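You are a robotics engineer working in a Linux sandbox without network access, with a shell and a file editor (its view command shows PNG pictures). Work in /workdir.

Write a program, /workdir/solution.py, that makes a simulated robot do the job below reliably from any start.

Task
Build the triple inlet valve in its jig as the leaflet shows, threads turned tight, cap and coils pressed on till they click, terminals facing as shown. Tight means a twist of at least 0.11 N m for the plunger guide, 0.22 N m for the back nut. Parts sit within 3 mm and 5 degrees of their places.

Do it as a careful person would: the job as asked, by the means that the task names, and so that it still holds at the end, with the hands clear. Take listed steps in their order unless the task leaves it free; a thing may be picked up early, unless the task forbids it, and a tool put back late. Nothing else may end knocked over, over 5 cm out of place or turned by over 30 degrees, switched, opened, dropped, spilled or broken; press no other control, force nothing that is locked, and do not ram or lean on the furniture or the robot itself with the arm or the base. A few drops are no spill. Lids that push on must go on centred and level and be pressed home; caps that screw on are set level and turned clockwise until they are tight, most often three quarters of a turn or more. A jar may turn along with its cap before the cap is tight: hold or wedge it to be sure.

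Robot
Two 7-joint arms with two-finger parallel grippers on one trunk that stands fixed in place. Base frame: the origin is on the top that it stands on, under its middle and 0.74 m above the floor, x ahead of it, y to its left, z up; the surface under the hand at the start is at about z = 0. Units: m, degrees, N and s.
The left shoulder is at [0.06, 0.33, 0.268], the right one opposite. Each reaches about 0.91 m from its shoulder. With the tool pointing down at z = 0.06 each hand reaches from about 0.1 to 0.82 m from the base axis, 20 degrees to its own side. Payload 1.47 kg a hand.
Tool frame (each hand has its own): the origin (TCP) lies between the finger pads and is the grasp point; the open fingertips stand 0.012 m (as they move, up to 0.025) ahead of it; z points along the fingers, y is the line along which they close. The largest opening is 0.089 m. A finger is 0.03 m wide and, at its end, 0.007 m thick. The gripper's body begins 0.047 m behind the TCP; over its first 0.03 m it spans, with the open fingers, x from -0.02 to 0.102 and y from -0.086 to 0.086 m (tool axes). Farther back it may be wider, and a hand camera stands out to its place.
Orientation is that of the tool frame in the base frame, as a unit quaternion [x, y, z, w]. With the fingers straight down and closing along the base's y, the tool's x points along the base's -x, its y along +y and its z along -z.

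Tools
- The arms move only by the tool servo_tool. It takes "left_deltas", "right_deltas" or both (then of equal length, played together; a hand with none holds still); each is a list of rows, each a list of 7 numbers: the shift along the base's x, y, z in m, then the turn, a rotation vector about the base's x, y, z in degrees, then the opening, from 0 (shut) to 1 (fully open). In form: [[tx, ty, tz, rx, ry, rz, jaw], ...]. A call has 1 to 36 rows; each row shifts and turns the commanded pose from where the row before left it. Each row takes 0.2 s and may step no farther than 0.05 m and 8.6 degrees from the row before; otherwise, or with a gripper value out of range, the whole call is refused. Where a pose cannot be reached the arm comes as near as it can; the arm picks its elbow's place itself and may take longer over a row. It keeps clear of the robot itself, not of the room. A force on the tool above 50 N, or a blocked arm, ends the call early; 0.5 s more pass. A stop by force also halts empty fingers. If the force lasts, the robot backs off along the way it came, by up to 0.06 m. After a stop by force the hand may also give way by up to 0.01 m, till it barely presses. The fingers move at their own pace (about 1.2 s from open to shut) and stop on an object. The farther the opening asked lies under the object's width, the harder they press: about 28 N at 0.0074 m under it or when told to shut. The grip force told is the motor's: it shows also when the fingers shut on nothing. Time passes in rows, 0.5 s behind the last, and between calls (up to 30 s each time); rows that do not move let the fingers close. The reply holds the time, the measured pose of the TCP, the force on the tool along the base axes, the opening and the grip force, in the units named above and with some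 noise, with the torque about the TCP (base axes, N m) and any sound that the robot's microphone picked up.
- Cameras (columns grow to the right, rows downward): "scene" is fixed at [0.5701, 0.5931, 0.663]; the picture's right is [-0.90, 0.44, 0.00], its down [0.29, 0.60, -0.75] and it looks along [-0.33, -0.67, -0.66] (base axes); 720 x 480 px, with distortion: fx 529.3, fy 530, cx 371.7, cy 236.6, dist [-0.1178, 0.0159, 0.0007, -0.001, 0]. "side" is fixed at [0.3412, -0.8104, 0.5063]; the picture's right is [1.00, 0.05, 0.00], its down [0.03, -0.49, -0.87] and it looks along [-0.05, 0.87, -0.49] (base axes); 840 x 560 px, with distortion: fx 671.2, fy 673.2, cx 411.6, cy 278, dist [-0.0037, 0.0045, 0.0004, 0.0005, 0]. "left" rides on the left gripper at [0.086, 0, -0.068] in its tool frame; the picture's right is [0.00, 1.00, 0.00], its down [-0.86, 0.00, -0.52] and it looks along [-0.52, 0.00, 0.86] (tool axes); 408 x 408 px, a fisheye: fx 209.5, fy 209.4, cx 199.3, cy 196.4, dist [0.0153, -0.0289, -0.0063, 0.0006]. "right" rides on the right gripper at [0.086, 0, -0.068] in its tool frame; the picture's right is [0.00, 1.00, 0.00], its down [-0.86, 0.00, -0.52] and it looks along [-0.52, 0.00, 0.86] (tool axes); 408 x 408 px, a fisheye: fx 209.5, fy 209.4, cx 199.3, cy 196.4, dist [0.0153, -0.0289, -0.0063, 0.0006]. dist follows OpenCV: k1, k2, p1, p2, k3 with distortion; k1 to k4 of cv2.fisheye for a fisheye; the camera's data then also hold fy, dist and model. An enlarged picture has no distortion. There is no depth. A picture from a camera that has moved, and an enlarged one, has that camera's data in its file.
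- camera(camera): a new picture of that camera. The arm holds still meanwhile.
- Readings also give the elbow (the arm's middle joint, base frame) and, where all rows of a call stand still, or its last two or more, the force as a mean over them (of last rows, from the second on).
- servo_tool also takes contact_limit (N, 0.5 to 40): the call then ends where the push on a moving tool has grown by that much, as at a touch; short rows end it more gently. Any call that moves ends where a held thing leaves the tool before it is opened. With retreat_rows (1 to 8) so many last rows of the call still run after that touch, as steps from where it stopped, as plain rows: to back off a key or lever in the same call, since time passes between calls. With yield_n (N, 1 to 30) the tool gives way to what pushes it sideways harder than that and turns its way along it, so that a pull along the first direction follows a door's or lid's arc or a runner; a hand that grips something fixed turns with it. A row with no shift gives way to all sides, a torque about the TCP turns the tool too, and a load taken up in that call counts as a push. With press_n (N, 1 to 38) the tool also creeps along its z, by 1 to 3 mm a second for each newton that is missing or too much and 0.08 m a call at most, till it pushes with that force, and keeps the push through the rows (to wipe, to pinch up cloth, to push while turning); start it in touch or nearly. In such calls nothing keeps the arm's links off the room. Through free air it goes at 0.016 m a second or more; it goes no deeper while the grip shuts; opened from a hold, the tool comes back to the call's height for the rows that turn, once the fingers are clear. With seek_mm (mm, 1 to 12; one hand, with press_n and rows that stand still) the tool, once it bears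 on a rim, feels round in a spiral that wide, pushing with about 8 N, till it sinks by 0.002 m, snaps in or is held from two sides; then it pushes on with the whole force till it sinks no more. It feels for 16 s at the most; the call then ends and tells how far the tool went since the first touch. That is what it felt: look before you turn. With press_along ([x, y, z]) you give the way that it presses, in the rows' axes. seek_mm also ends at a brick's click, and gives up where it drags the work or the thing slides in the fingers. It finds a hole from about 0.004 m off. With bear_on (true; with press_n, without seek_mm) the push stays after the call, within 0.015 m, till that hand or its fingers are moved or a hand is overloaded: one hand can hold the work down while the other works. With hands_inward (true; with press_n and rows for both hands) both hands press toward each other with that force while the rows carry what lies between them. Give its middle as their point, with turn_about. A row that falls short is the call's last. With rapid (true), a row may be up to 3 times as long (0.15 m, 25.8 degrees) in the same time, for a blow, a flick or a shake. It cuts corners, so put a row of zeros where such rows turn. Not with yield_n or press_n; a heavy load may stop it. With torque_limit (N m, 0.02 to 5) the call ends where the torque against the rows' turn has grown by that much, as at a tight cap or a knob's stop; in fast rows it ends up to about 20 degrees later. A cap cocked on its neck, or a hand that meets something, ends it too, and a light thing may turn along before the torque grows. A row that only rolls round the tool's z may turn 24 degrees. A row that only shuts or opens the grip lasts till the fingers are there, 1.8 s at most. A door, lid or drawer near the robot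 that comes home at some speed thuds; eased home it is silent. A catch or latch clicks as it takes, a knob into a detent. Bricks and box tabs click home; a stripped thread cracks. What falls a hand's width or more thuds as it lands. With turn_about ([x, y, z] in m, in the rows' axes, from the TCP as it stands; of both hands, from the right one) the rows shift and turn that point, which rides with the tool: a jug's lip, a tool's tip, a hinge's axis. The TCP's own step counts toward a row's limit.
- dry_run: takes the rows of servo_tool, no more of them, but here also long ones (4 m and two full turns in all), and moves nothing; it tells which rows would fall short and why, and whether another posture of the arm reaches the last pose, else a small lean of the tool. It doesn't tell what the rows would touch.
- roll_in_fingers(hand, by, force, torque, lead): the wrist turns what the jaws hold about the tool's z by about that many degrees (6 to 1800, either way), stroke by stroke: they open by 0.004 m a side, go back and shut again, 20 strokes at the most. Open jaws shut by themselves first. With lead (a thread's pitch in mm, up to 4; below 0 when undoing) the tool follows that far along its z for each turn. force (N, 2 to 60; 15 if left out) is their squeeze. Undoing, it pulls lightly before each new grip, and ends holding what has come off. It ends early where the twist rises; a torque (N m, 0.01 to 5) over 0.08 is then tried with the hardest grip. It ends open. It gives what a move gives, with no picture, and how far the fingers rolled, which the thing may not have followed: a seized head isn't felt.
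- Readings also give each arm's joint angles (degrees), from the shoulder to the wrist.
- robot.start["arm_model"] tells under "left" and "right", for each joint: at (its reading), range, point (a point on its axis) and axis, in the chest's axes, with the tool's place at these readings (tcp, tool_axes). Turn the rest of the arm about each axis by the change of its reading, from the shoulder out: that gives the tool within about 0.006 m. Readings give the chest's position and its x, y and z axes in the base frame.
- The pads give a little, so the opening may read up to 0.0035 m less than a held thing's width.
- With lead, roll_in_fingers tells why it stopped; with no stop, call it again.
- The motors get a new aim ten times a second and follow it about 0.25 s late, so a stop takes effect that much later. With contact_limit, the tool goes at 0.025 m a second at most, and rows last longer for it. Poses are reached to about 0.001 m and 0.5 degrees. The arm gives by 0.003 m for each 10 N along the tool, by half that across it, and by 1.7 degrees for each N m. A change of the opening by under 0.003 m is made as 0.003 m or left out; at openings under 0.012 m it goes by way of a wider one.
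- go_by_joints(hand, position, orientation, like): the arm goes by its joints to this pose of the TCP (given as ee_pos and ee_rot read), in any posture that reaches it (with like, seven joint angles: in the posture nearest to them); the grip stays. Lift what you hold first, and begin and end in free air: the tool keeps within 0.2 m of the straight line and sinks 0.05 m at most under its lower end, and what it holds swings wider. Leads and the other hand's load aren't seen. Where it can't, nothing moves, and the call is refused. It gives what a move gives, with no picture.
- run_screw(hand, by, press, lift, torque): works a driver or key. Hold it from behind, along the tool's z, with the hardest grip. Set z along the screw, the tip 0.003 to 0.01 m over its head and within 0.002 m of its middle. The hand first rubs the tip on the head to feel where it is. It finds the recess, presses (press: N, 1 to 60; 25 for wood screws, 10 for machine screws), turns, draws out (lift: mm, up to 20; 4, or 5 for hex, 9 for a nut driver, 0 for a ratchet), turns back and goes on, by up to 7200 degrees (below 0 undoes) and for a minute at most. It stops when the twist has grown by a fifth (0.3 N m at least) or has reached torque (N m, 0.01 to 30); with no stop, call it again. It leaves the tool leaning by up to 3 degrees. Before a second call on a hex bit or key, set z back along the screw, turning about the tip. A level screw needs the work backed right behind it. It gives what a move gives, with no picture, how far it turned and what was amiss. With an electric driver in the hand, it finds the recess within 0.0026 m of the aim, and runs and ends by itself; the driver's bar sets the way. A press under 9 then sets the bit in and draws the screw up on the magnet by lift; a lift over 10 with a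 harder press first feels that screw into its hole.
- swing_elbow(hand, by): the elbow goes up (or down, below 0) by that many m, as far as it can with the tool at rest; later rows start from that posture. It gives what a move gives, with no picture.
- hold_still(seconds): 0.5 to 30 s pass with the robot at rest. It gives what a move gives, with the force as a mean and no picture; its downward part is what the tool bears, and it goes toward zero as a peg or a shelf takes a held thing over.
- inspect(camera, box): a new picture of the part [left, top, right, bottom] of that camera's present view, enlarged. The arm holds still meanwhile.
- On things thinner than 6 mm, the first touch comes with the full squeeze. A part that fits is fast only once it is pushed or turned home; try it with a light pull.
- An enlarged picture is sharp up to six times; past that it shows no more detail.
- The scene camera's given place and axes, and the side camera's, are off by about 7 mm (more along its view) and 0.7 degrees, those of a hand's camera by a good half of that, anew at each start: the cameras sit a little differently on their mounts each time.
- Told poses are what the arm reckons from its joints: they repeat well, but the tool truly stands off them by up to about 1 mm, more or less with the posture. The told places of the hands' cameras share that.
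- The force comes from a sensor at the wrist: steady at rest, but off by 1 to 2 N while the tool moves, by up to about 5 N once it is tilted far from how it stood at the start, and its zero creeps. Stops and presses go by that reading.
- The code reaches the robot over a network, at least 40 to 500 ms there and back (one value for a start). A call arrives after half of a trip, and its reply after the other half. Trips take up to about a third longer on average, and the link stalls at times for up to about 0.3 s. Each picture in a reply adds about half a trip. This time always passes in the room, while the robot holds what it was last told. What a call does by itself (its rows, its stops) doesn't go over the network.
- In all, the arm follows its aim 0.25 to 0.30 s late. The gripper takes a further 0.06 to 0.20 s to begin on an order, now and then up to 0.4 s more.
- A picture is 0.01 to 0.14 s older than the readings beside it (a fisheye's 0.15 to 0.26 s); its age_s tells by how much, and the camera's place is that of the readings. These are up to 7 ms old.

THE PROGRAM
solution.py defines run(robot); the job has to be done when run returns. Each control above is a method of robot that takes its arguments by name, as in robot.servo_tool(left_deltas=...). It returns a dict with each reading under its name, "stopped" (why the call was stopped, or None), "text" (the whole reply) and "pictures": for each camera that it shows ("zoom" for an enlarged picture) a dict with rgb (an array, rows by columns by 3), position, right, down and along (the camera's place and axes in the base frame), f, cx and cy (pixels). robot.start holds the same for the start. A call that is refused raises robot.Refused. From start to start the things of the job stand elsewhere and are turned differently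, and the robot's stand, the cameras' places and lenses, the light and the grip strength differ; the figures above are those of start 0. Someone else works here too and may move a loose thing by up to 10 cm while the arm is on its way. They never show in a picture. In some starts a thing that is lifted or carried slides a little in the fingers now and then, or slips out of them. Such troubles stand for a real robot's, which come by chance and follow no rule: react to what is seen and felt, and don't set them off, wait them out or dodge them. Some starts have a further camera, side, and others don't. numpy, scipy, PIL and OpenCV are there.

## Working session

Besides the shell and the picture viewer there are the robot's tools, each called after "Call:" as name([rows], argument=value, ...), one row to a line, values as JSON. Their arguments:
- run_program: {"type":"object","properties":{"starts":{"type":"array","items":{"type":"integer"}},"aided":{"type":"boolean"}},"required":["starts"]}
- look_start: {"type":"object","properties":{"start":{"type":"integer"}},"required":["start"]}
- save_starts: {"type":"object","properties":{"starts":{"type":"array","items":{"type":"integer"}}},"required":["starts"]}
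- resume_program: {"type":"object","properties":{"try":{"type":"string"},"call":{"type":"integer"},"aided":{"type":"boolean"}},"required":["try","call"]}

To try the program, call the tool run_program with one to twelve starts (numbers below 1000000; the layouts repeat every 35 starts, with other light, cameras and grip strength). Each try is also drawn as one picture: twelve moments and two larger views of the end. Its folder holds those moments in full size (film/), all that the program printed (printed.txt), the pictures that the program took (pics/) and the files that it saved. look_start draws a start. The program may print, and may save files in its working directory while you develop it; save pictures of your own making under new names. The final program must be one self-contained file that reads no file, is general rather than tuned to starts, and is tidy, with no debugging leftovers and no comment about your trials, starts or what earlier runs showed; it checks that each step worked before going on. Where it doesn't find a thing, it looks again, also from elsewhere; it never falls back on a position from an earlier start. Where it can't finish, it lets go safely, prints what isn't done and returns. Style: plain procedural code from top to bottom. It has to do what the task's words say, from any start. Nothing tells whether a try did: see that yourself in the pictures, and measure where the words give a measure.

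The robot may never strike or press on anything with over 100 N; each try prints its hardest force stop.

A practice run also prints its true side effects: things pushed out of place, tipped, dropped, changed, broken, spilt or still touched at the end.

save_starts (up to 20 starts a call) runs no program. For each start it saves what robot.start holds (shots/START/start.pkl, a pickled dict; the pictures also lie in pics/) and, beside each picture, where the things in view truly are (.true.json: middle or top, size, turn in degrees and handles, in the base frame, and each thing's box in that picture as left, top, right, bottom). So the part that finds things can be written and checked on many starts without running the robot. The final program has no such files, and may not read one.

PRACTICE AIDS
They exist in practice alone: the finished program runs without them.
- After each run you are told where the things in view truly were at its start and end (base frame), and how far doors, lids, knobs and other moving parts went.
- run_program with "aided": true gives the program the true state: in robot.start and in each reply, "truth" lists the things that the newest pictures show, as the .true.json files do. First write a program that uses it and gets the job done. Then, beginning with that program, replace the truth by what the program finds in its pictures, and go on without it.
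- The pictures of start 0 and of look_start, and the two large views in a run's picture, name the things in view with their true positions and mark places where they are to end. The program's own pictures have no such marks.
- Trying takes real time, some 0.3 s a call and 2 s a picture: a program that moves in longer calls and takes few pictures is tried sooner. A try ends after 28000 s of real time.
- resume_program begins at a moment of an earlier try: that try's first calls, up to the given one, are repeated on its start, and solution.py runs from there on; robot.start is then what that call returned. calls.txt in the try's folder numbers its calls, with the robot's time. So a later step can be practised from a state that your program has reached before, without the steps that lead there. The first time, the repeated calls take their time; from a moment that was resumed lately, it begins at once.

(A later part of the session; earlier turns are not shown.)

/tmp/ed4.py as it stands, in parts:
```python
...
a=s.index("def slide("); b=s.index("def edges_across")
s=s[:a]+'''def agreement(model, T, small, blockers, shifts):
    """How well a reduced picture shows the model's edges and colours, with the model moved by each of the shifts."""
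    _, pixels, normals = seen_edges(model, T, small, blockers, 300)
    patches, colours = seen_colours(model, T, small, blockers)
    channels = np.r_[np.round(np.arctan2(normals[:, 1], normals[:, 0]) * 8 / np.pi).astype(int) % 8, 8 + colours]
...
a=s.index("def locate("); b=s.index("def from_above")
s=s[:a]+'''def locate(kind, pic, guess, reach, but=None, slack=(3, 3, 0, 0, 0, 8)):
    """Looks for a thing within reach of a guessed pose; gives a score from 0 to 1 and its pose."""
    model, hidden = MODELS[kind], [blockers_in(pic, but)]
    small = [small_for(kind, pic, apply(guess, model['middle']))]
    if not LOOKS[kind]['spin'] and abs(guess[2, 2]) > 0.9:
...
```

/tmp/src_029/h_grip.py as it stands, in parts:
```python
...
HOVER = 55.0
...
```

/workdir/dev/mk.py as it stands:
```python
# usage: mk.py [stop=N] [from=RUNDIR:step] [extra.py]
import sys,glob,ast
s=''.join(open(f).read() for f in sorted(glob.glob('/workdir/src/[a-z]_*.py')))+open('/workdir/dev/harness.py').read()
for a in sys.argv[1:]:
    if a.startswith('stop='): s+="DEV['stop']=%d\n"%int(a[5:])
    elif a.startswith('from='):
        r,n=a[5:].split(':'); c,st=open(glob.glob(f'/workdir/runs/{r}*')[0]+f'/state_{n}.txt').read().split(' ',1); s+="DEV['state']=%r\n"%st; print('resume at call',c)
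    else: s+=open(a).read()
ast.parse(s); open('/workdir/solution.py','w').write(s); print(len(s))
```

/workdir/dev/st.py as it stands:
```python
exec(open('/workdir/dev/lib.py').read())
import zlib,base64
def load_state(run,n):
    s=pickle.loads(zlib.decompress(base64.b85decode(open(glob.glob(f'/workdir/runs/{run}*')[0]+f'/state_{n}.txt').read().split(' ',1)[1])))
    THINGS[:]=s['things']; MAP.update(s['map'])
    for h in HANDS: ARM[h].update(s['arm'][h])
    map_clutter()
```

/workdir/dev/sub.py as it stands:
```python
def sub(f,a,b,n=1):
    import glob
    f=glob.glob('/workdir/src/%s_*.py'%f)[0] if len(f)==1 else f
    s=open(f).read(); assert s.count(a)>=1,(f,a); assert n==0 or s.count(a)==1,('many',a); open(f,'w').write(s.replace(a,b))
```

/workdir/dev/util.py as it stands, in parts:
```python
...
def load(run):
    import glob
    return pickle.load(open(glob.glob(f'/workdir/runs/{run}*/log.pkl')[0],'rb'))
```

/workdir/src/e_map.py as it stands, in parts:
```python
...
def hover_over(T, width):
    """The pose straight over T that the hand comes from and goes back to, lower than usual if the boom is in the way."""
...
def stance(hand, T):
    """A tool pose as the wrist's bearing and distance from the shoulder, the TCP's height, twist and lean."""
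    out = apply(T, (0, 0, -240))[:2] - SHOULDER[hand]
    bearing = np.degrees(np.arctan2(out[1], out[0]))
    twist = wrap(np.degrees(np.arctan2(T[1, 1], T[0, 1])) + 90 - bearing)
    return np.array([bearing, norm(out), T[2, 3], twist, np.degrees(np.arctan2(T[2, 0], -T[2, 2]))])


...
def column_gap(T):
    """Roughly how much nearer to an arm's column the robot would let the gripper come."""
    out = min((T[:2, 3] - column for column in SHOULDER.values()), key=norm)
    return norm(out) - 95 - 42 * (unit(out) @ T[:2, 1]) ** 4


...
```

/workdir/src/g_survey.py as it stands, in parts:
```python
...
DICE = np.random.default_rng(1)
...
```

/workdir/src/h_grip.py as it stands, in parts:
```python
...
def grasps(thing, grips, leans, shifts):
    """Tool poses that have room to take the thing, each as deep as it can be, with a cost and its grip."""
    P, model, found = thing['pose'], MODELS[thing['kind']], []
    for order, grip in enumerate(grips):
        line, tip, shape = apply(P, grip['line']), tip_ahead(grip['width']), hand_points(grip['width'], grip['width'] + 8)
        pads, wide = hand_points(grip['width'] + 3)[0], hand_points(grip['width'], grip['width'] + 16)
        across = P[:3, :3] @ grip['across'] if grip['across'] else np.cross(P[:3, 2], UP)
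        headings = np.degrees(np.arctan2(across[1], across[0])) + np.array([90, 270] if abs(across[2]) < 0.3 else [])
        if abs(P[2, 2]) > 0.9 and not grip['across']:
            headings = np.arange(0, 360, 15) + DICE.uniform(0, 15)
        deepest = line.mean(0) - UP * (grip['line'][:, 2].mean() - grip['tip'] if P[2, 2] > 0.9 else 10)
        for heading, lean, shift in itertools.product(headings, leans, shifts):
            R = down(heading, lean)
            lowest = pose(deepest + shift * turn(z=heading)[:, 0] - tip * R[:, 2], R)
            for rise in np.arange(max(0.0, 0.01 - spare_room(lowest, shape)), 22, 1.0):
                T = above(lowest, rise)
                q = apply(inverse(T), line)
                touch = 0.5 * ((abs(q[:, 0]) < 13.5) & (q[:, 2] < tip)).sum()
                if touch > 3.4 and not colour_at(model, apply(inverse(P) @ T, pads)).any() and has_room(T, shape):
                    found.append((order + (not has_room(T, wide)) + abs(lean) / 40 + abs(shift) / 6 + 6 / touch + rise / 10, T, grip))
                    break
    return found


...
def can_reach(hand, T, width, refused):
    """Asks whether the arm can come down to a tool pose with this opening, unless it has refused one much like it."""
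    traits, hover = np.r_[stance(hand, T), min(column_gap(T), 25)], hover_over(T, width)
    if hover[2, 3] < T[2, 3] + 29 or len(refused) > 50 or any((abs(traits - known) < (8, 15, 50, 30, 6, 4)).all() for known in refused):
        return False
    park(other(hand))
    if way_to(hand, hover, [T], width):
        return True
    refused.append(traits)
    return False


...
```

```bash
cd /workdir; cat > /tmp/ed9.py <<'EOF'
exec(open('/workdir/dev/sub.py').read())
sub('h', '''    traits, hover = np.r_[stance(hand, T), min(column_gap(T), 25)], hover_over(T, width)
    if hover[2, 3] < T[2, 3] + 29 or len(refused) > 50 or any((abs(traits - known) < (8, 15, 50, 30, 6, 4)).all() for known in refused):
        return False
''', '''    traits, hover = np.r_[stance(hand, T), min(column_gap(T), 25)], hover_over(T, width)
    rise = hover[2, 3] - T[2, 3]
    alike = np.array([8, 15, 50, 30, 6, 4]) * (1 if rise > HOVER - 1 else 0.2)
    if rise < 24 or len(refused) > 50 or any((abs(traits - known) < alike).all() for known in refused):
        return False
''')
sub('h', "np.arange(0, 360, 15) + DICE.uniform(0, 15)", "np.arange(0, 360, 10) + DICE.uniform(0, 10)")
EOF
python3 /tmp/ed9.py; python3 dev/tp.py 026_start17:5:cap 026_start17:5:cap 026_start17:5:cap 026_start17:5:cap 026_start17:5:cap 026_start17:5:cap 2>&1 | cut -c1-150; ls shots | head -50 | tr '\n' ' '; head -c 600 shots/17/pics/*scene*.true.json
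```

```text
026_start17 cap [-72. -32.   9.] up 1.00 shift 9 rest [0. 0. 1.] left w 31 stance [-113.  546.   29.   -7.  -37.] hover 30 -> [-44. 330.  29.  66. -37
026_start17 cap [148.  40.   9.] up 1.00 direct left 0.3s
026_start17 cap [-72. -32.   9.] up 1.00 shift 10 rest [0. 0. 1.] left w 31 stance [-114.  546.   29.   -9.  -37.] hover 25 -> [-10. 455.  29.  75. -3
026_start17 cap [440. 104.   9.] up 1.00 direct left 0.2s
026_start17 cap [-72. -32.   9.] up 1.00 shift 11 rest [0. 0. 1.] left w 31 stance [-112.  547.   29.   -5.  -37.] hover 30 -> [ -9. 427.  29.  84. -3
026_start17 cap [440. 104.   9.] up 1.00 direct left 0.2s
026_start17 cap [-72. -32.   9.] up 1.00 shift 12 rest [0. 0. 1.] left w 31 stance [-111.  525.   29.   -3.  -30.] hover 30 -> [-47. 318.  29.  71. -3
026_start17 cap [148.  40.   9.] up 1.00 direct left 0.3s
026_start17 cap [-72. -32.   9.] up 1.00 shift 10 rest [0. 0. 1.] left w 31 stance [-112.  547.   29.   -6.  -37.] hover 30 -> [-44. 334.  29.  65. -3
026_start17 cap [148.  40.   9.] up 1.00 direct left 0.3s
026_start17 cap [-72. -32.   9.] up 1.00 shift 11 rest [0. 0. 1.] left w 31 stance [-112.  548.   29.   -5.  -37.] hover 30 -> [-44. 341.  29.  63. -3
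026_start17 cap [148.  40.   9.] up 1.00 direct left 0.3s
0 1 10 11 12 13 14 15 16 17 18 19 2 20 21 22 23 24 25 26 27 28 29 3 30 31 32 33 34 4 5 6 7 8 9 {"time_s": 0.0, "things": [{"name": "triple valve body", "centre": [0.46, 0.068, 0.031], "size": [0.13, 0.085, 0.062], "yaw": -116.0, "tilt": 0, "foot_top_z": [0.0, 0.062], "box": [357, 152, 410, 197]}, {"name": "valve diaphragm", "centre": [0.266, 0.124, 0.007], "size": [0.018, 0.018, 0.013], "yaw": 5.0, "tilt": 0, "foot_top_z": [0.0, 0.013], "box": [354, 236, 363, 245]}, {"name": "valve plunger", "centre": [0.395, 0.285, 0.015], "size": [0.008, 0.008, 0.03], "yaw": 105.0, "tilt": 0, "foot_top_z": [0.0, 0.03], "box": [289, 187, 294, 198]}, {"name": "valve diaphragm", "centre": [0.35, 0.338, 0
```

```bash
cd /workdir; cp -r src /tmp/src_030; python3 dev/mk.py; cat dev/rep.sh dev/show.sh
```

```text
88791
# usage: rep.sh RUN  -> short report per start
for d in /workdir/runs/$1*; do echo "== $(basename $d) $(grep -E '^END' $d/log.txt)"; grep -E '^(SEAT|LOWER|SLID|PRINT)|seek_mm' $d/log.txt | sed -E -e "s/Setback with the [a-z]*: //; s/PRINT //" -e 's/^[0-9]+ t[0-9]+ .*seek_mm.*/seek/; s/^LOWER (....)[a-z]* (.)[a-z]* foot/\1 \2/; s/^SEAT [a-z]* [a-z]* rise (.*) score 0(.*)/(\1 \2)/' | tr '\n' ' ' | cut -c1-${2:-1500}; echo; done
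show () 
{ 
    awk -v a=$2 -v b=$3 '{n=$1+0; if($1 ~ /^[0-9]+$/) c=n} c>=a && c<=b' runs/$1/log.txt | grep -v -E "locate|   fit" | cut -c1-${4:-200}
}
```

Call:
run_program(starts=[1,11,30,22,17,12], aided=true)

```text
start 1: the program ran to its end; ended at 1970 s after 1218 calls; force stops 0; side effects: none; picture: runs/030_start1/film.png
truly, at the start (base frame, m): triple valve body middle [0.23, 0.09, 0.031], turned -175.0 degrees; valve diaphragm middle [0.287, 0.282, 0.007], turned -178.0 degrees; valve plunger middle [0.271, 0.478, 0.015], turned 103.0 degrees; valve diaphragm middle [0.371, 0.395, 0.007], turned -163.0 degrees; valve plunger middle [0.329, 0.276, 0.015], turned -145.0 degrees; valve diaphragm middle [0.156, 0.458, 0.007], turned 13.0 degrees; valve plunger middle [0.391, 0.463, 0.015], turned -170.0 degrees; valve bracket middle [0.289, 0.005, 0.005], turned -3.0 degrees; flow limiter middle [0.171, -0.028, 0.006], turned 145.0 degrees; basket filter middle [0.188, 0.255, 0.012], turned -101.0 degrees; plunger guide middle [0.195, 0.205, 0.015], turned 161.0 degrees; valve coil middle [0.253, -0.226, 0.013], turned 122.0 degrees; plunger guide middle [0.101, 0.197, 0.015], turned -43.0 degrees; valve coil middle [0.099, -0.008, 0.013], turned 9.0 degrees; plunger guide middle [0.157, 0.397, 0.015], turned 103.0 degrees; valve coil middle [0.382, -0.019, 0.013], turned 114.0 degrees
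truly, at the end (base frame, m): triple valve body middle [0.383, 0.15, 0.039], turned -90.0 degrees; valve diaphragm middle [0.355, 0.1, 0.051], turned 152.0 degrees; valve plunger middle [0.356, 0.2, 0.065], turned 43.0 degrees; valve diaphragm middle [0.356, 0.15, 0.051], turned 154.0 degrees; valve plunger middle [0.355, 0.1, 0.065], turned -175.0 degrees; valve diaphragm middle [0.356, 0.2, 0.051], turned -31.0 degrees; valve plunger middle [0.356, 0.15, 0.065], turned 146.0 degrees; valve bracket middle [0.41, 0.151, 0.049], turned -90.0 degrees; flow limiter middle [0.411, 0.15, 0.05], turned 178.0 degrees; basket filter middle [0.411, 0.15, 0.067], turned -79.0 degrees; plunger guide middle [0.355, 0.151, 0.066], turned 79.0 degrees; valve coil middle [0.349, 0.201, 0.073], turned -91.0 degrees; plunger guide middle [0.355, 0.101, 0.066], turned 61.0 degrees; valve coil middle [0.349, 0.15, 0.073], turned -90.0 degrees; plunger guide middle [0.355, 0.201, 0.066], turned 159.0 degrees; valve coil middle [0.349, 0.101, 0.073], turned -90.0 degrees
The valve is built.

start 11: the program ran to its end; ended at 2396 s after 1222 calls; force stops 0; side effects: none; picture: runs/030_start11/film.png
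truly, at the start (base frame, m): triple valve body middle [0.173, 0.083, 0.031], turned -179.0 degrees; valve diaphragm middle [0.413, 0.158, 0.007], turned -40.0 degrees; valve plunger middle [0.164, 0.311, 0.015], turned 135.0 degrees; valve diaphragm middle [0.104, -0.149, 0.007], turned -7.0 degrees; valve plunger middle [0.226, -0.031, 0.015], turned -96.0 degrees; valve diaphragm middle [0.144, 0.217, 0.007], turned -144.0 degrees; valve plunger middle [0.09, -0.028, 0.015], turned -63.0 degrees; valve bracket middle [0.364, -0.159, 0.005], turned 89.0 degrees; flow limiter middle [0.371, -0.247, 0.006], turned -71.0 degrees; basket filter middle [0.197, -0.099, 0.012], turned -54.0 degrees; plunger guide middle [0.178, 0.41, 0.015], turned 134.0 degrees; valve coil middle [0.197, -0.174, 0.013], turned -145.0 degrees; plunger guide middle [0.501, 0.261, 0.015], turned -171.0 degrees; valve coil middle [0.117, -0.246, 0.013], turned -17.0 degrees; plunger guide middle [0.231, 0.325, 0.015], turned -67.0 degrees; valve coil middle [0.289, -0.179, 0.013], turned -43.0 degrees
truly, at the end (base frame, m): triple valve body middle [0.332, -0.001, 0.039], turned -90.0 degrees; valve diaphragm middle [0.305, -0.051, 0.051], turned -32.0 degrees; valve plunger middle [0.305, 0.049, 0.065], turned -179.0 degrees; valve diaphragm middle [0.305, 0.0, 0.051], turned 24.0 degrees; valve plunger middle [0.304, -0.051, 0.065], turned -110.0 degrees; valve diaphragm middle [0.305, 0.049, 0.051], turned -146.0 degrees; valve plunger middle [0.305, 0.0, 0.065], turned -62.0 degrees; valve bracket middle [0.359, -0.001, 0.05], turned 89.0 degrees; flow limiter middle [0.36, 0.0, 0.05], turned -32.0 degrees; basket filter middle [0.36, 0.0, 0.067], turned -16.0 degrees; plunger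 guide middle [0.305, 0.05, 0.066], turned 37.0 degrees; valve coil middle [0.299, 0.0, 0.073], turned -90.0 degrees; plunger guide middle [0.305, -0.05, 0.066], turned 61.0 degrees; valve coil middle [0.299, 0.05, 0.073], turned -90.0 degrees; plunger guide middle [0.305, 0.0, 0.066], turned 171.0 degrees; valve coil middle [0.298, -0.05, 0.073], turned -90.0 degrees
The valve is built.

start 30: the program ran to its end; ended at 2298 s after 1461 calls; force stops 0; side effects: none; picture: runs/030_start30/film.png
truly, at the start (base frame, m): triple valve body middle [0.272, 0.031, 0.031], turned -83.0 degrees; valve diaphragm middle [0.137, 0.206, 0.007], turned 18.0 degrees; valve plunger middle [0.308, 0.201, 0.004], turned -170.0 degrees; valve diaphragm middle [0.208, 0.335, 0.007], turned 46.0 degrees; valve plunger middle [0.21, 0.221, 0.015], turned -78.0 degrees; valve diaphragm middle [0.261, 0.211, 0.007], turned 28.0 degrees; valve plunger middle [0.231, 0.285, 0.015], turned 9.0 degrees; valve bracket middle [0.31, -0.192, 0.005], turned -115.0 degrees; flow limiter middle [0.128, -0.104, 0.006], turned 19.0 degrees; basket filter middle [0.315, -0.275, 0.012], turned -94.0 degrees; plunger guide middle [0.192, 0.407, 0.015], turned -16.0 degrees; valve coil middle [0.221, -0.335, 0.013], turned -80.0 degrees; plunger guide middle [0.134, 0.073, 0.015], turned 28.0 degrees; valve coil middle [0.087, -0.171, 0.013], turned -152.0 degrees; plunger guide middle [0.444, 0.289, 0.015], turned 60.0 degrees; valve coil middle [0.419, -0.145, 0.013], turned 169.0 degrees
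truly, at the end (base frame, m): triple valve body middle [0.382, 0.05, 0.039], turned -90.0 degrees; valve diaphragm middle [0.355, 0.05, 0.051], turned 43.0 degrees; valve plunger middle [0.356, 0.0, 0.065], turned 22.0 degrees; valve diaphragm middle [0.355, 0.1, 0.051], turned 65.0 degrees; valve plunger middle [0.355, 0.1, 0.065], turned -79.0 degrees; valve diaphragm middle [0.355, -0.001, 0.051], turned 6.0 degrees; valve plunger middle [0.355, 0.049, 0.065], turned 83.0 degrees; valve bracket middle [0.41, 0.05, 0.05], turned -90.0 degrees; flow limiter middle [0.41, 0.05, 0.05], turned 38.0 degrees; basket filter middle [0.41, 0.05, 0.067], turned -60.0 degrees; plunger guide middle [0.355, 0.1, 0.066], turned 96.0 degrees; valve coil middle [0.349, 0.1, 0.073], turned -91.0 degrees; plunger guide middle [0.355, 0.0, 0.066], turned 50.0 degrees; valve coil middle [0.349, 0.05, 0.073], turned -90.0 degrees; plunger guide middle [0.355, 0.05, 0.066], turned 99.0 degrees; valve coil middle [0.348, 0.0, 0.073], turned -90.0 degrees
The valve is built.

start 22: the program ran to its end; ended at 852 s after 580 calls; force stops 0; side effects: none; picture: runs/030_start22/film.png
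truly, at the start (base frame, m): triple valve body middle [0.156, -0.044, 0.031], turned -87.0 degrees; valve diaphragm middle [0.251, 0.007, 0.007], turned 102.0 degrees; valve plunger middle [0.183, 0.182, 0.015], turned 115.0 degrees; valve diaphragm middle [0.335, 0.155, 0.007], turned -48.0 degrees; valve plunger middle [0.385, -0.019, 0.021], turned -99.0 degrees; valve diaphragm middle [0.385, 0.214, 0.007], turned -160.0 degrees; valve plunger middle [0.273, 0.048, 0.015], turned -158.0 degrees; valve bracket middle [0.417, -0.189, 0.005], turned -37.0 degrees; flow limiter middle [0.334, -0.175, 0.006], turned -84.0 degrees; basket filter middle [0.216, -0.365, 0.012], turned -159.0 degrees; plunger guide middle [0.427, 0.277, 0.015], turned -32.0 degrees; valve coil middle [0.077, -0.209, 0.013], turned -75.0 degrees; plunger guide middle [0.184, 0.361, 0.015], turned -85.0 degrees; valve coil middle [0.437, -0.291, 0.013], turned 167.0 degrees; plunger guide middle [0.064, 0.1, 0.015], turned -42.0 degrees; valve coil middle [0.198, -0.154, 0.013], turned 111.0 degrees
truly, at the end (base frame, m): triple valve body middle [0.156, -0.02, 0.023], turned 27.0 degrees; valve diaphragm middle [0.268, 0.008, 0.007], turned 107.0 degrees; valve plunger middle [0.183, 0.182, 0.015], turned 115.0 degrees; valve diaphragm middle [0.335, 0.155, 0.007], turned -48.0 degrees; valve plunger middle [0.189, 0.084, 0.015], turned 0.0 degrees; valve diaphragm middle [0.385, 0.214, 0.007], turned -160.0 degrees; valve plunger middle [0.273, 0.048, 0.015], turned -158.0 degrees; valve bracket middle [0.417, -0.189, 0.005], turned -37.0 degrees; flow limiter middle [0.334, -0.175, 0.006], turned -84.0 degrees; basket filter middle [0.216, -0.365, 0.012], turned -159.0 degrees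; plunger guide middle [0.427, 0.277, 0.015], turned -32.0 degrees; valve coil middle [0.077, -0.209, 0.013], turned -75.0 degrees; plunger guide middle [0.184, 0.361, 0.015], turned -85.0 degrees; valve coil middle [0.437, -0.291, 0.013], turned 167.0 degrees; plunger guide middle [0.064, 0.1, 0.015], turned -42.0 degrees; valve coil middle [0.198, -0.154, 0.013], turned 111.0 degrees
Not done: body, bracket, nut, limiter, filter, cap, diaphragm, diaphragm, diaphragm, plunger, plunger, plunger, guide, guide, guide, coil, coil, coil.

start 17: the program ran to its end; ended at 2090 s after 1583 calls; force stops 0; side effects: none; picture: runs/030_start17/film.png
truly, at the start (base frame, m): triple valve body middle [0.46, 0.068, 0.031], turned -116.0 degrees; valve diaphragm middle [0.266, 0.124, 0.007], turned 5.0 degrees; valve plunger middle [0.395, 0.285, 0.015], turned 105.0 degrees; valve diaphragm middle [0.35, 0.338, 0.007], turned 81.0 degrees; valve plunger middle [0.493, 0.183, 0.015], turned -52.0 degrees; valve diaphragm middle [0.545, 0.134, 0.007], turned 70.0 degrees; valve plunger middle [0.328, -0.142, 0.015], turned 168.0 degrees; valve bracket middle [-0.016, 0.117, 0.005], turned -5.0 degrees; flow limiter middle [0.225, -0.205, 0.006], turned -154.0 degrees; basket filter middle [0.285, -0.271, 0.012], turned -141.0 degrees; plunger guide middle [0.609, 0.21, 0.015], turned 31.0 degrees; valve coil middle [0.157, -0.349, 0.013], turned 135.0 degrees; plunger guide middle [0.103, 0.179, 0.015], turned 141.0 degrees; valve coil middle [0.023, -0.101, 0.013], turned -144.0 degrees; plunger guide middle [0.436, 0.351, 0.015], turned 59.0 degrees; valve coil middle [-0.087, -0.14, 0.013], turned -10.0 degrees
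truly, at the end (base frame, m): triple valve body middle [0.306, -0.023, 0.039], turned -135.0 degrees; valve diaphragm middle [0.251, -0.038, 0.051], turned -8.0 degrees; valve plunger middle [0.322, 0.032, 0.065], turned 62.0 degrees; valve diaphragm middle [0.322, 0.032, 0.051], turned 18.0 degrees; valve plunger middle [0.287, -0.003, 0.065], turned -82.0 degrees; valve diaphragm middle [0.287, -0.003, 0.051], turned 41.0 degrees; valve plunger middle [0.251, -0.039, 0.065], turned -161.0 degrees; valve bracket middle [0.326, -0.042, 0.05], turned -135.0 degrees; flow limiter middle [0.325, -0.042, 0.05], turned -147.0 degrees; basket filter middle [0.325, -0.043, 0.067], turned -124.0 degrees; plunger guide middle [0.322, 0.032, 0.066], turned 63.0 degrees; valve coil middle [0.157, -0.349, 0.013], turned 135.0 degrees; plunger guide middle [0.251, -0.039, 0.066], turned 59.0 degrees; valve coil middle [0.282, 0.001, 0.073], turned -135.0 degrees; plunger guide middle [0.287, -0.003, 0.066], turned 80.0 degrees; valve coil middle [0.247, -0.034, 0.073], turned -135.0 degrees
Not done: coil.

start 12: the program ran to its end; ended at 1311 s after 842 calls; force stops 0; side effects: none; picture: runs/030_start12/film.png
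truly, at the start (base frame, m): triple valve body middle [0.222, -0.247, 0.031], turned 59.0 degrees; valve diaphragm middle [0.372, 0.026, 0.007], turned -35.0 degrees; valve plunger middle [0.187, -0.105, 0.015], turned -135.0 degrees; valve diaphragm middle [0.366, 0.109, 0.007], turned -95.0 degrees; valve diaphragm middle [0.073, -0.21, 0.007], turned -161.0 degrees; valve plunger middle [0.299, -0.106, 0.004], turned 92.0 degrees; valve bracket middle [0.446, -0.344, 0.005], turned -137.0 degrees; flow limiter middle [0.201, -0.534, 0.006], turned 111.0 degrees; basket filter middle [0.258, -0.359, 0.012], turned 117.0 degrees; plunger guide middle [0.224, 0.218, 0.015], turned -78.0 degrees; valve coil middle [0.153, -0.546, 0.013], turned 8.0 degrees; plunger guide middle [0.131, -0.031, 0.015], turned -6.0 degrees; valve coil middle [0.356, -0.46, 0.013], turned -151.0 degrees; plunger guide middle [0.266, -0.039, 0.015], turned 9.0 degrees; valve coil middle [0.206, -0.38, 0.013], turned -79.0 degrees; back nut middle [0.478, -0.251, 0.005], turned 92.0 degrees
truly, at the end (base frame, m): triple valve body middle [0.383, -0.15, 0.039], turned -90.0 degrees; valve diaphragm middle [0.372, 0.026, 0.007], turned -35.0 degrees; valve plunger middle [0.187, -0.105, 0.015], turned -135.0 degrees; valve diaphragm middle [0.366, 0.109, 0.007], turned -95.0 degrees; valve plunger middle [0.134, 0.158, 0.015], turned 171.0 degrees; valve diaphragm middle [0.073, -0.21, 0.007], turned -161.0 degrees; valve plunger middle [0.299, -0.106, 0.004], turned 92.0 degrees; valve bracket middle [0.411, -0.149, 0.05], turned -90.0 degrees; flow limiter middle [0.41, -0.15, 0.05], turned -167.0 degrees; basket filter middle [0.41, -0.151, 0.067], turned 145.0 degrees; plunger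 guide middle [0.224, 0.218, 0.015], turned -78.0 degrees; valve coil middle [0.153, -0.546, 0.013], turned 8.0 degrees; plunger guide middle [0.131, -0.031, 0.015], turned -6.0 degrees; valve coil middle [0.356, -0.46, 0.013], turned -151.0 degrees; plunger guide middle [0.266, -0.039, 0.015], turned 9.0 degrees; valve coil middle [0.206, -0.38, 0.013], turned -79.0 degrees
Not done: cap, diaphragm, diaphragm, diaphragm, plunger, plunger, plunger, guide, guide, guide, coil, coil, coil.
```

```bash
cd /workdir; sh dev/rep.sh 030 1800; grep -h PLAN runs/030_start22/log.txt | cut -c1-150 | head -30
```

```text
== 030_start1 END t1970 cpu 142 mem 545
c224 survey 108 pics  missing [] body l 8.3 (0.1 .61) brac l 37.1 (0.8/-0deg .79) nuts r 51.1 (4.8 .73) (-0.6 .70) limi l 57.4 (-0.6 .65) filt l 55.6 (0.4 .72) caps l 57.1 (-0.1 .86) diap l 35.9 (-0.9 .77) (-0.7 .77) diap l 35.9 (0.2 .74) (0.2 .74) diap l 36.0 (1.1 .76) (1.0 .75) plun l 42.2 (0.9 .59) plun l 41.3 (-1.5 .58) plun l 41.0 (-1.5 .66) c825 the fingers met something on their way to the guide. c847 survey 10 pics ['guide'] missing [] guid r 38.4 (5.4 .75) (0.8 .75) guid l 37.9 (4.6 .69) (0.5 .67) c1013 the fingers met something on their way to the guide. c1033 survey 10 pics ['guide'] missing [] guid l 38.2 (4.3 .71) (0.2 .72) coil r 53.6 (0.1/-1deg .59) coil l 53.4 (-0.3/1deg .65) coil l 53.5 (-0.7/-1deg .75) c1218 The valve is built. 

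== 030_start11 END t2396 cpu 137 mem 536
c240 survey 113 pics  missing [] body r 8.4 (0.5 .71) brac r 37.4 (1.1/-0deg .81) nuts r 51.7 (4.9 .81) (-0.4 .79) limi r 58.2 (0.3 .66) filt l 55.5 (-0.0 .82) caps r 56.4 (0.2 .90) diap l 36.4 (0.5 .78) (0.8 .80) diap l 36.5 (-0.5 .78) (-0.6 .77) diap r 36.3 (0.2 .79) (0.5 .79) plun r 42.1 (1.4 .60) plun r 41.5 (-1.1 .62) plun l 41.9 (-1.1 .69) guid l 38.4 (4.8 .67) (1.1 .69) guid l 38.4 (4.6 .70) (1.1 .70) guid r 38.2 (5.0 .68) (0.4 .69) SLID coil [-1.7 -0.2  1.4] [-0.  -0.2 -0. ] coil r 52.7 (-0.4/0deg .78) SLID coil [-2.3 -0.4  2.1] [-0.  0. -0.] coil l 52.0 (-0.8/0deg .72) SLID coil [-1.4 -0.1  1.4] [ 0.  -0.1  0. ] SLID coil [-1.3 -0.1  1.1] [-0.  -0.2  0. ] coil r 53.1 (-0.6/1deg .76) c1222 The valve is built. 

== 030_start12 END t1311 cpu 190 mem 660
c225 survey 113 pics  missing [] c231 there is no free way for the left hand. c239 there is no free way for the left hand. c251 there is no free way for the left hand. c263 there is no free way for the left hand. c275 there is no free way for the left hand. body l 8.6 (0.3 .69) brac r 37.4 (0.5/1deg .71) nuts r 51.6 (4.9 .63) (-0.3 .65) limi r 57.5 (0.4 .69) c435 the fingers met something on their way to the filter. c455 survey 10 pics ['filter'] missing [] c466 the fingers met something on their way to the filter. c488 survey 10 pics ['filter'] missing [] c499 the fingers met something on their way to the filter. c521 survey 10 pics ['filter'] missing [] filt r 55.0 (-0.1 .77) c559 the cap is not where it was seen. c581 survey 10 pics ['cap'] missing [] c598 the right hand did not arrive: stopped in row 14 (right hand): the held thing left the tool; the commanded pose is now the measured one. c623 survey 10 pics ['cap'] missing [] c650 the cap did not go into its place. SLID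 cap [-2.  -0.1  1.2] [-0.  -5.7  0. ] c685 the cap did not go into its place. c719 the cap did not go into its place. c755 the cap did not go into its place. c791 the cap did not go into its place. SLID cap [0.2 0.  0.9] [ 0.   2.9 -0. ] c827 the cap did not go into its place. c842 Not done: cap, diaphragm, diaphragm, diaphragm, plunger, plunger, plunger, guide, guide, guide, coil, coil, coil. 

== 030_start17 END t2089 cpu 218 mem 591
c237 survey 103 pics  missing [] body l 8.3 (0.1 .57) brac r 36.9 (0.2/0deg .75) nuts l 51.5 (5.0 .77) (-0.7 .72) limi r 58.2 (-0.2 .61) filt r 55.4 (0.3 .80) c501 the fingers did not close on the coil. c526 survey 10 pics ['coil'] missing [] c582 no hand can get at the cap. c585 no hand can get at the cap. caps l 56.1 (0.0 .87) diap l 36.3 (0.0 .74) (0.1 .75) diap l 35.9 (-0.0 .71) (-0.0 .72) diap l 36.6 (0.1 .74) (0.1 .72) plun r 42.2 (-0.3 .71) plun l 41.3 (-0.2 .64) plun l 41.4 (-1.5 .65) guid l 37.8 (4.3 .71) (0.3 .71) guid l 38.1 (4.9 .70) (0.4 .67) guid l 38.2 (4.2 .74) (0.1 .73) SLID coil [-1.4 -0.1  1.2] [ 0.  -1.4  0. ] coil l 52.6 (-0.1/-0deg .60) SLID coil [-1.9  0.1  1.5] [-0.  -0.1 -0. ] coil l 52.4 (-0.5/0deg .73) c1241 no hand can get at the coil. c1291 no hand can get at the coil. c1346 no hand can get at the coil. c1393 no hand can get at the coil. c1436 no hand can get at the coil. c1485 no hand can get at the coil. c1535 no hand can get at the coil. c1581 no hand can get at the coil. c1583 Not done: coil. 

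== 030_start22 END t852 cpu 91 mem 580
c232 survey 118 pics  missing [] c285 the left hand did not arrive: stopped in row 9 (left hand): the held thing left the tool; the commanded pose is now the measured one. c313 survey 10 pics ['body'] missing [] c339 the body did not go into its place. SLID body [-0.5  0.1 -0.4] [-0.  -0.5  0. ] c379 the body did not go into its place. SLID body [-0.3  0.1  1.6] [ 0.  -3.1 -0. ] SLID body [ 0.1 -0.1 -1.3] [ 0.  -1.7 -0. ] c421 the body did not go into its place. SLID body [0.8 0.  0. ] [ 0.  1. -0.] c458 the body did not go into its place. SLID body [-0.9  0.   0.7] [-0.   1.9 -0. ] SLID body [ 0.9 -0.1 -0.2] [ 0.   1.2 -0. ] c495 the body did not go into its place. SLID body [-1.  -0.1  0. ] [-0.  -1.7 -0. ] c530 the body did not go into its place. c564 the body did not go into its place. c580 Not done: body, bracket, nut, limiter, filter, cap, diaphragm, diaphragm, diaphragm, plunger, plunger, plunger, guide, guide, guide, coil, coil, coil. 

== 030_start30 END t2298 cpu 204 mem 622
c234 survey 118 pics  missing [] body l 8.3 (-0.1 .60) brac r 37.2 (0.6/0deg .76) nuts r 51.3 (5.0 .74) (-0.4 .76) limi l 58.0 (0.6 .66) filt r 55.0 (0.1 .68) caps r 56.3 (0.1 .86) diap l 36.4 (0.1 .78) (0.2 .80) diap l 36.2 (0.8 .79) (0.9 .79) diap r 36.1 (-0.6 .77) (-0.4 .78) plun r 41.6 (0.3 .69) c721 the arm cannot come down to the plunger. plun l 40.4 (-1.3 .64) plun l 40.9 (-0.1 .66) guid r 38.0 (5.3 .73) c909 the fingers cannot get round the guide. (5.4 .72) c922 the fingers cannot get round the guide. (5.4 .73) c935 the fingers cannot get round the guide. (5.2 .72) c948 the fingers cannot get round the guide. (5.6 .73) c961 the fingers cannot get round the guide. (5.2 .72) c974 the fingers cannot get round the guide. (5.1 .72) c987 the fingers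 cannot get round the guide. (5.2 .73) (0.7 .73) c1035 the fingers met something on their way to the guide. c1057 survey 10 pics ['guide'] missing [] c1068 the fingers met something on their way to the guide. c1090 survey 10 pics ['guide'] missing [] c1101 the fingers met something on their way to the guide. c1121 survey 10 pics ['guide'] missing [] c1132 the fingers met something on their way to the guide. c1154 survey 10 pics ['guide'] missing [] guid l 38.4 (4.7 .68) (0.9 .64) guid l 37.9 (4.4 .70) (0.3 .69) SLID coil [-1.2 -0.1  0.9] [-0.  -0.1  0. ] coil r 52.9 (-0.1/-0deg .74) SLID coil [-2.1  0.2  1.7] [-0.  -0.3  0. ] coil l 51.9 (-0.6/-0deg .71) SLID coil [-1.8  0.2  1.7] [ 0.  -0.2  0. ] coil l 52.0 (-0.9/-1deg .74) c1461 The valve is built. 

PLAN plunger [385. -19.  20.] up 1.00 right w 8 [ 42. 452.  48. -79.   0.] gap 318 -> up 1.00 cpu 0.1
PLAN body [157. -44.  31.] up 1.00 left w 29.8 [-72. 393.  53.  75.  -0.] gap 191 -> up 1.00 cpu 0.1
PLAN body [191. -48.  31.] up 1.00 left w 29.8 [ -75.  393.   53. -105.   -0.] gap 173 -> up 1.00 cpu 0.0
PLAN body [164. -36.  31.] up 1.00 right w 29.8 [ 67. 290.  53.  40.   0.] gap 188 -> up 1.00 cpu 0.1
PLAN body [164. -36.  31.] up 1.00 left w 29.8 [-76. 404.  53. -30.   0.] gap 189 -> up 1.00 cpu 0.1
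PLAN body [164. -36.  31.] up 1.00 left w 29.8 [-75. 407.  53. -12.   0.] gap 190 -> up 1.00 cpu 0.0
PLAN body [464. 172.  31.] up 1.00 left w 29.8 [-18. 449.  53.  60.  -0.] gap 330 -> up 1.00 cpu 0.0
PLAN body [464. 172.  31.] up 1.00 left w 29.8 [-18. 453.  53.  52.  -0.] gap 342 -> up 1.00 cpu 0.0
PLAN body [164. -36.  31.] up 1.00 left w 29.8 [-74. 413.  53.   1.  -0.] gap 184 -> up 1.00 cpu 0.0
```

View /workdir/runs/030_start22/film.png

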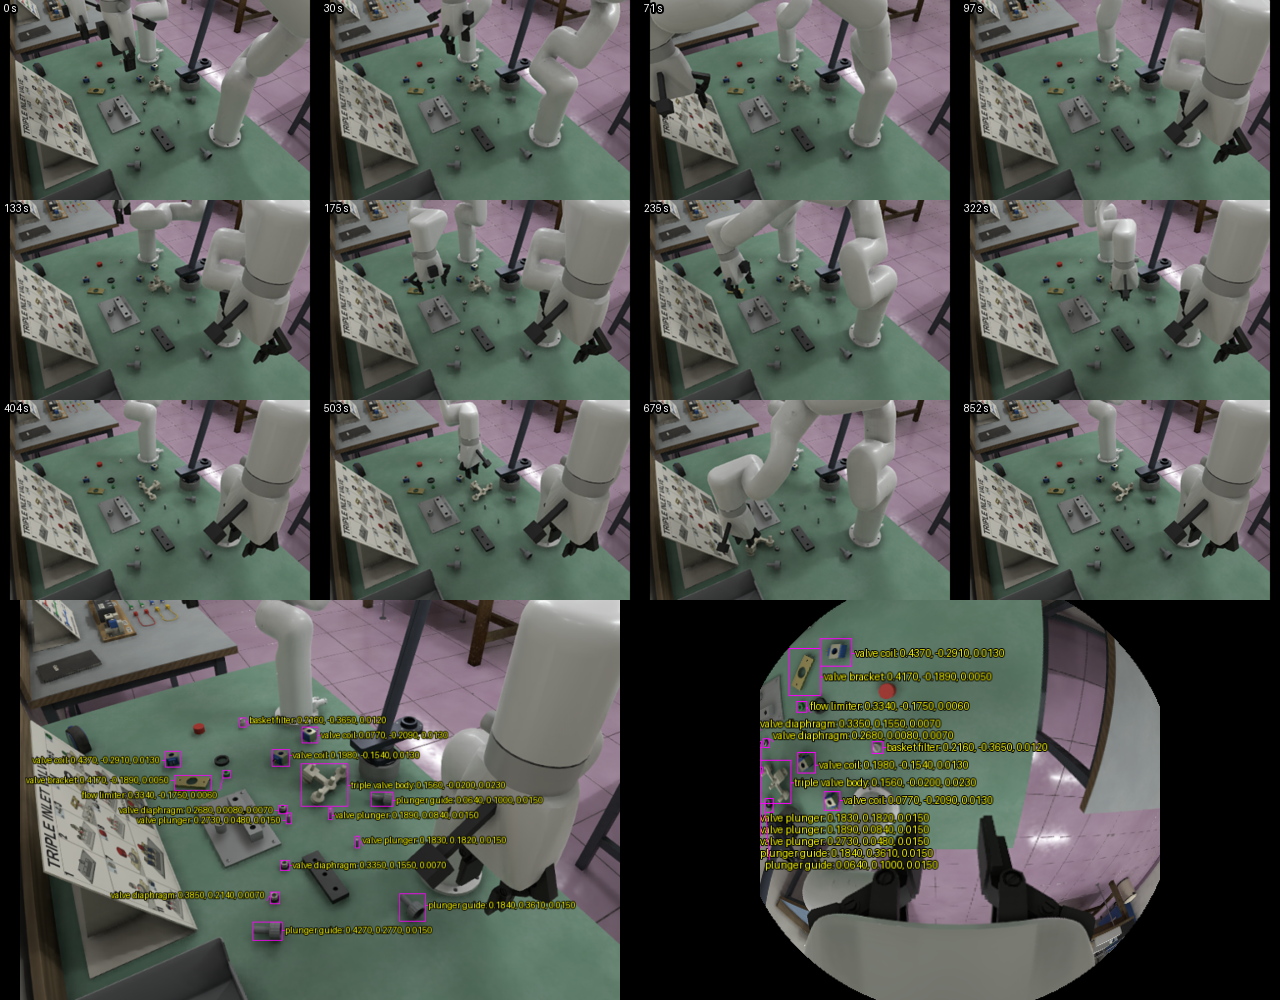

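```bash
cd /workdir; . dev/show.sh; awk -v a=270 -v b=345 '{n=$1+0; if($1 ~ /^[0-9]+$/) c=n} c>=a && c<=b' runs/030_start22/log.txt | grep -v dry_run | cut -c1-190
```

```text
270 t343 servo l 2  [257.6 528.1 330.4] F -1 -0 -0.1 w37.5 g0 j -25 93 -15  
272 t352 servo l 36  [279.1 25.3 146.4] F -0 -0 -0.1 w37.5 g0 j -8 48 64  
273 t355 servo l 8  [184.8 -43.0 109.2] F -0 -0 0.0 w37.5 g0 j -3 41 77  
274 t356 servo l 2  [184.8 -43.0 109.2] F -0 -0 0.3 w55.7 g0 j -3 41 77  
   fit 275 body share 0.63 moved [-0.21  0.25 -0.  ] [-0.  -0.   0.1] [129.5 -46.    0. ]
   locate body 0.65
   fit 275 body share 0.63 moved [-0.21  0.26 -0.  ] [-0. -0.  2.] [129.5 -46.    0. ]
   locate body 0.65
   fit 275 body share 0.62 moved [-0.21  0.26 -0.  ] [ 0.  0. -3.] [129.5 -46.    0. ]
   locate body 0.65
277 t358 servo l 2  [184.8 -43.0 109.2] F -0 -0 0.0 w43.7 g0 j -3 41 77  
278 t360 servo l 3  [184.7 -42.8 77.4] F -0 -0 -0.1 w43.7 g0 j 1 35 74  
279 t361 servo l 6 conta=5 [184.2 -42.6 52.8] F 0 -0 0.1 w43.7 g0 j 6 30 70  
280 t363 servo l 2  [184.3 -42.8 53.0] F 0 -0 0.3 w29.9 g25 j 5 31 71  
   fit 281 body share 0.61 moved [-0.13 -0.15  0.  ] [ 0.  -0.  -0.1] [129.4 -45.4   0. ]
282 t364 servo l 4  [184.2 -42.1 108.0] F -0 0 -1.0 w29.9 g25 j -4 41 78  
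285 t367 servo l 18  [290.8 -40.3 112.9] F 0 -0 0.4 w20.5 g0 j 5 43 56 stopped in row 9 (left hand): the held thing left the tool 
PRINT c285 Setback with the body: the left hand did not arrive: stopped in row 9 (left hand): the held thing left the tool; the commanded pose is now the measured one.
286 t368 servo l 2  [290.8 -40.4 112.9] F -0 -0 -0.1 w20.5 g0 j 5 43 56  
287 t369 servo l 2  [290.8 -40.3 112.9] F -0 -0 0.1 w35.7 g0 j 5 43 56  
288 t370 servo r 2  [257.9 -527.7 330.0] F 0 0 -0.6 w13.6 g0 j -26 94 -14  
=== step 0 ('body', (0, 0)) call 288 cpu 71
290 t378 servo l 36  [332.2 470.7 298.4] F -0 0 -0.1 w35.7 g0 j -38 96 14  
291 t380 servo l 7  [257.8 528.4 330.5] F -0 0 0.0 w35.7 g0 j -39 108 5  
292 t382 swing l 0 by=0.3 [258.0 528.2 330.4] F 0 -0 -0.1 w35.7 g0 j -25 93 -16 left hand out of reach, approached as far as the arm can: row 1 
293 t383 servo l 3  [257.9 528.2 330.3] F -0 -0 0.1 w35.7 g0 j -25 93 -15  
294 t385 servo r 2  [257.8 -527.7 329.9] F -0 -0 -0.6 w88.8 g0 j -26 94 -14  
296 t392 servo r 31  [397.8 -135.0 329.9] F -0 -0 -0.7 w88.8 g0 j -9 80 59  
303 t395 servo r 9  [426.3 -77.9 329.5] F 0 -0 -0.5 w88.8 g0 j -4 79 58  
310 t404 servo r 34  [257.7 -527.9 329.4] F 0 -0 -0.6 w88.8 g0 j -37 105 2  
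311 t405 swing r 0 by=0.3 [258.0 -528.2 329.4] F 0 -0 -0.9 w88.8 g0 j -23 92 -18 right hand out of reach, approached as far as the arm can: row 1 
312 t406 servo r 3  [258.0 -528.3 329.5] F 0 -1 -0.7 w88.8 g0 j -24 92 -17  
313 t408 servo l 2  [257.9 528.0 330.1] F -0 -0 0.2 w88.8 g0 j -25 93 -15  
survey 10 [('column', 1.0, [37.0, -330.0]), ('jig', 0.69, [378.0, -0.0]), ('stand', 0.76, [282.0, 220.0]), ('bracket', 0.87, [417.0, -189.0]), ('coil', 0.7, [437.0, -291.0]), ('coil', 0.72, 
PRINT c313 survey 10 pics ['body'] missing []
PLAN body [191. -48.  31.] up 1.00 left w 29.8 [ -75.  393.   53. -105.   -0.] gap 173 -> up 1.00 cpu 0.0
316 t415 servo l 2  [257.9 528.0 330.0] F 0 -0 0.1 w37.5 g0 j -25 93 -15  
318 t423 servo l 36  [276.1 24.3 149.1] F 0 -0 0.1 w37.5 g0 j -20 52 -79  
319 t425 servo l 9  [163.6 -49.2 106.9] F -0 -0 0.1 w37.5 g0 j -6 41 -100  
320 t427 servo l 2  [163.6 -49.2 106.9] F -0 -0 0.0 w54.7 g0 j -6 41 -100  
   fit 321 body share 0.22 moved [ 2.76 -0.21  0.02] [ 0.   0.  -1.1] [210.3 -48.    0. ]
   locate body 0.48
   fit 321 body share 0.21 moved [-1.05 -0.79 -0.01] [ 0.  0. -0.] [200.1 -49.2  -0. ]
   locate body 0.55
   fit 321 body share 0.22 moved [ 0.18 -0.35  0.  ] [-0.  -0.   3.9] [201.7 -48.3   0. ]
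   locate body 0.55
   fit 321 diaphragm share 0.71 moved [-0.16  3.17  0.01] [0. 0. 0.] [248.   13.7   0. ]
   locate diaphragm 0.69
   fit 321 plunger share 0.00 moved [0. 0. 0.] [0. 0. 0.] [269.9  43.9   0. ]
   locate plunger 0.00
323 t429 servo l 2  [163.6 -49.2 106.9] F -0 -0 0.1 w43.7 g0 j -6 41 -100  
324 t431 servo l 3  [145.0 -48.7 78.1] F -0 -0 -0.1 w43.7 g0 j -1 35 -102  
325 t433 servo l 7 conta=5 [145.1 -48.8 52.7] F -0 0 0.2 w43.7 g0 j 10 30 -110  
326 t434 servo l 2  [145.1 -48.8 52.8] F -0 -1 0.5 w30.4 g26 j 10 30 -110  
   fit 327 body share 0.20 moved [-0.86 -0.84  0.01] [0.  0.  0.4] [201.  -49.9  -0. ]
328 t436 servo l 4  [145.3 -48.5 107.8] F -0 -0 -0.9 w30.4 g25 j -9 41 -96  
331 t442 servo l 29  [411.6 -0.9 117.3] F -0 -0 -0.5 w30.4 g25 j 33 53 20  
332 t444 swing l 0 by=0.3 [411.7 -1.2 117.5] F -0 -0 -0.7 w30.4 g25 j 8 46 38 left hand out of reach, approached as far as the arm can: row 1 
333 t445 servo l 3  [411.6 -1.3 117.1] F -1 -0 -0.5 w30.4 g26 j 8 47 39  
   fit 334 body share 0.26 moved [0.16 0.08 0.  ] [0.  1.4 0. ] [356.5  -0.6  63.7]
   fit 335 jig share 0.64 moved [-0.1  -0.27  0.  ] [0.  0.  0.1] [355.3   0.   -0.4]
336 t446 servo l 3  [410.8 -1.1 94.2] F -0 -0 -0.7 w30.4 g26 j 10 44 37  
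337 t448 servo l 3  [411.1 -1.0 85.3] F -0 -0 -0.7 w30.4 g26 j 11 42 36  
338 t449 servo l 10 conta=4 [411.4 -1.5 82.5] F -1 -0 0.5 w30.4 g26 j 12 42 36 stopped in row 3 (left hand): TOUCH 
339 t466 servo l 3 press=9 seek_=3 [408.1 -1.6 77.9] F -0 -0 3.4 w29.9 g24 j 14 42 35 the left tool went since the first touch: [-0.0037, -0.0002, -0.0043] 
PRINT c339 Setback with the body: the body did not go into its place.
340 t467 servo l 2  [408.0 -1.6 77.9] F -0 -0 3.4 w29.9 g25 j 14 42 35  
341 t468 servo l 4  [407.8 -1.6 131.8] F -1 -0 -0.6 w29.9 g25 j 9 50 38  
344 t473 servo l 20  [171.3 -62.7 105.9] F -0 -0 -0.8 w29.9 g25 j -0 41 3  
   fit 345 body share 0.27 moved [-0.96  0.07 -0.04] [-0.  -0.6  0. ] [154.2  -8.2  53.4]
   fit 346 body share 0.27 moved [-0.54  0.1  -0.39] [ 0.  -0.5  0. ] [154.3  -8.6  53.7]
SLID body [-0.5  0.1 -0.4] [-0.  -0.5  0. ]
```

```bash
cd /workdir; cat > dev/cu.py <<'EOF'
# cu.py RUN_start CALL... -> dev/a.png of close-ups
import sys,pickle,cv2,numpy as np,glob
d=glob.glob('/workdir/runs/'+sys.argv[1])[0]
ims=[cv2.resize((255*(pickle.load(open(f'{d}/cu_{int(c):04d}.pkl','rb'))['rgb']/255.)**0.8).astype(np.uint8),(420,420)) for c in sys.argv[2:]]
while len(ims)%3 and len(ims)>3: ims.append(ims[0]*0)
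n=min(3,len(ims))
cv2.imwrite('/workdir/dev/a.png',np.vstack([np.hstack(ims[k:k+n]) for k in range(0,len(ims),n)])[...,::-1])
EOF
python3 dev/cu.py 030_start22 275 321 327 334 335 345
```

```text
(no output)
```

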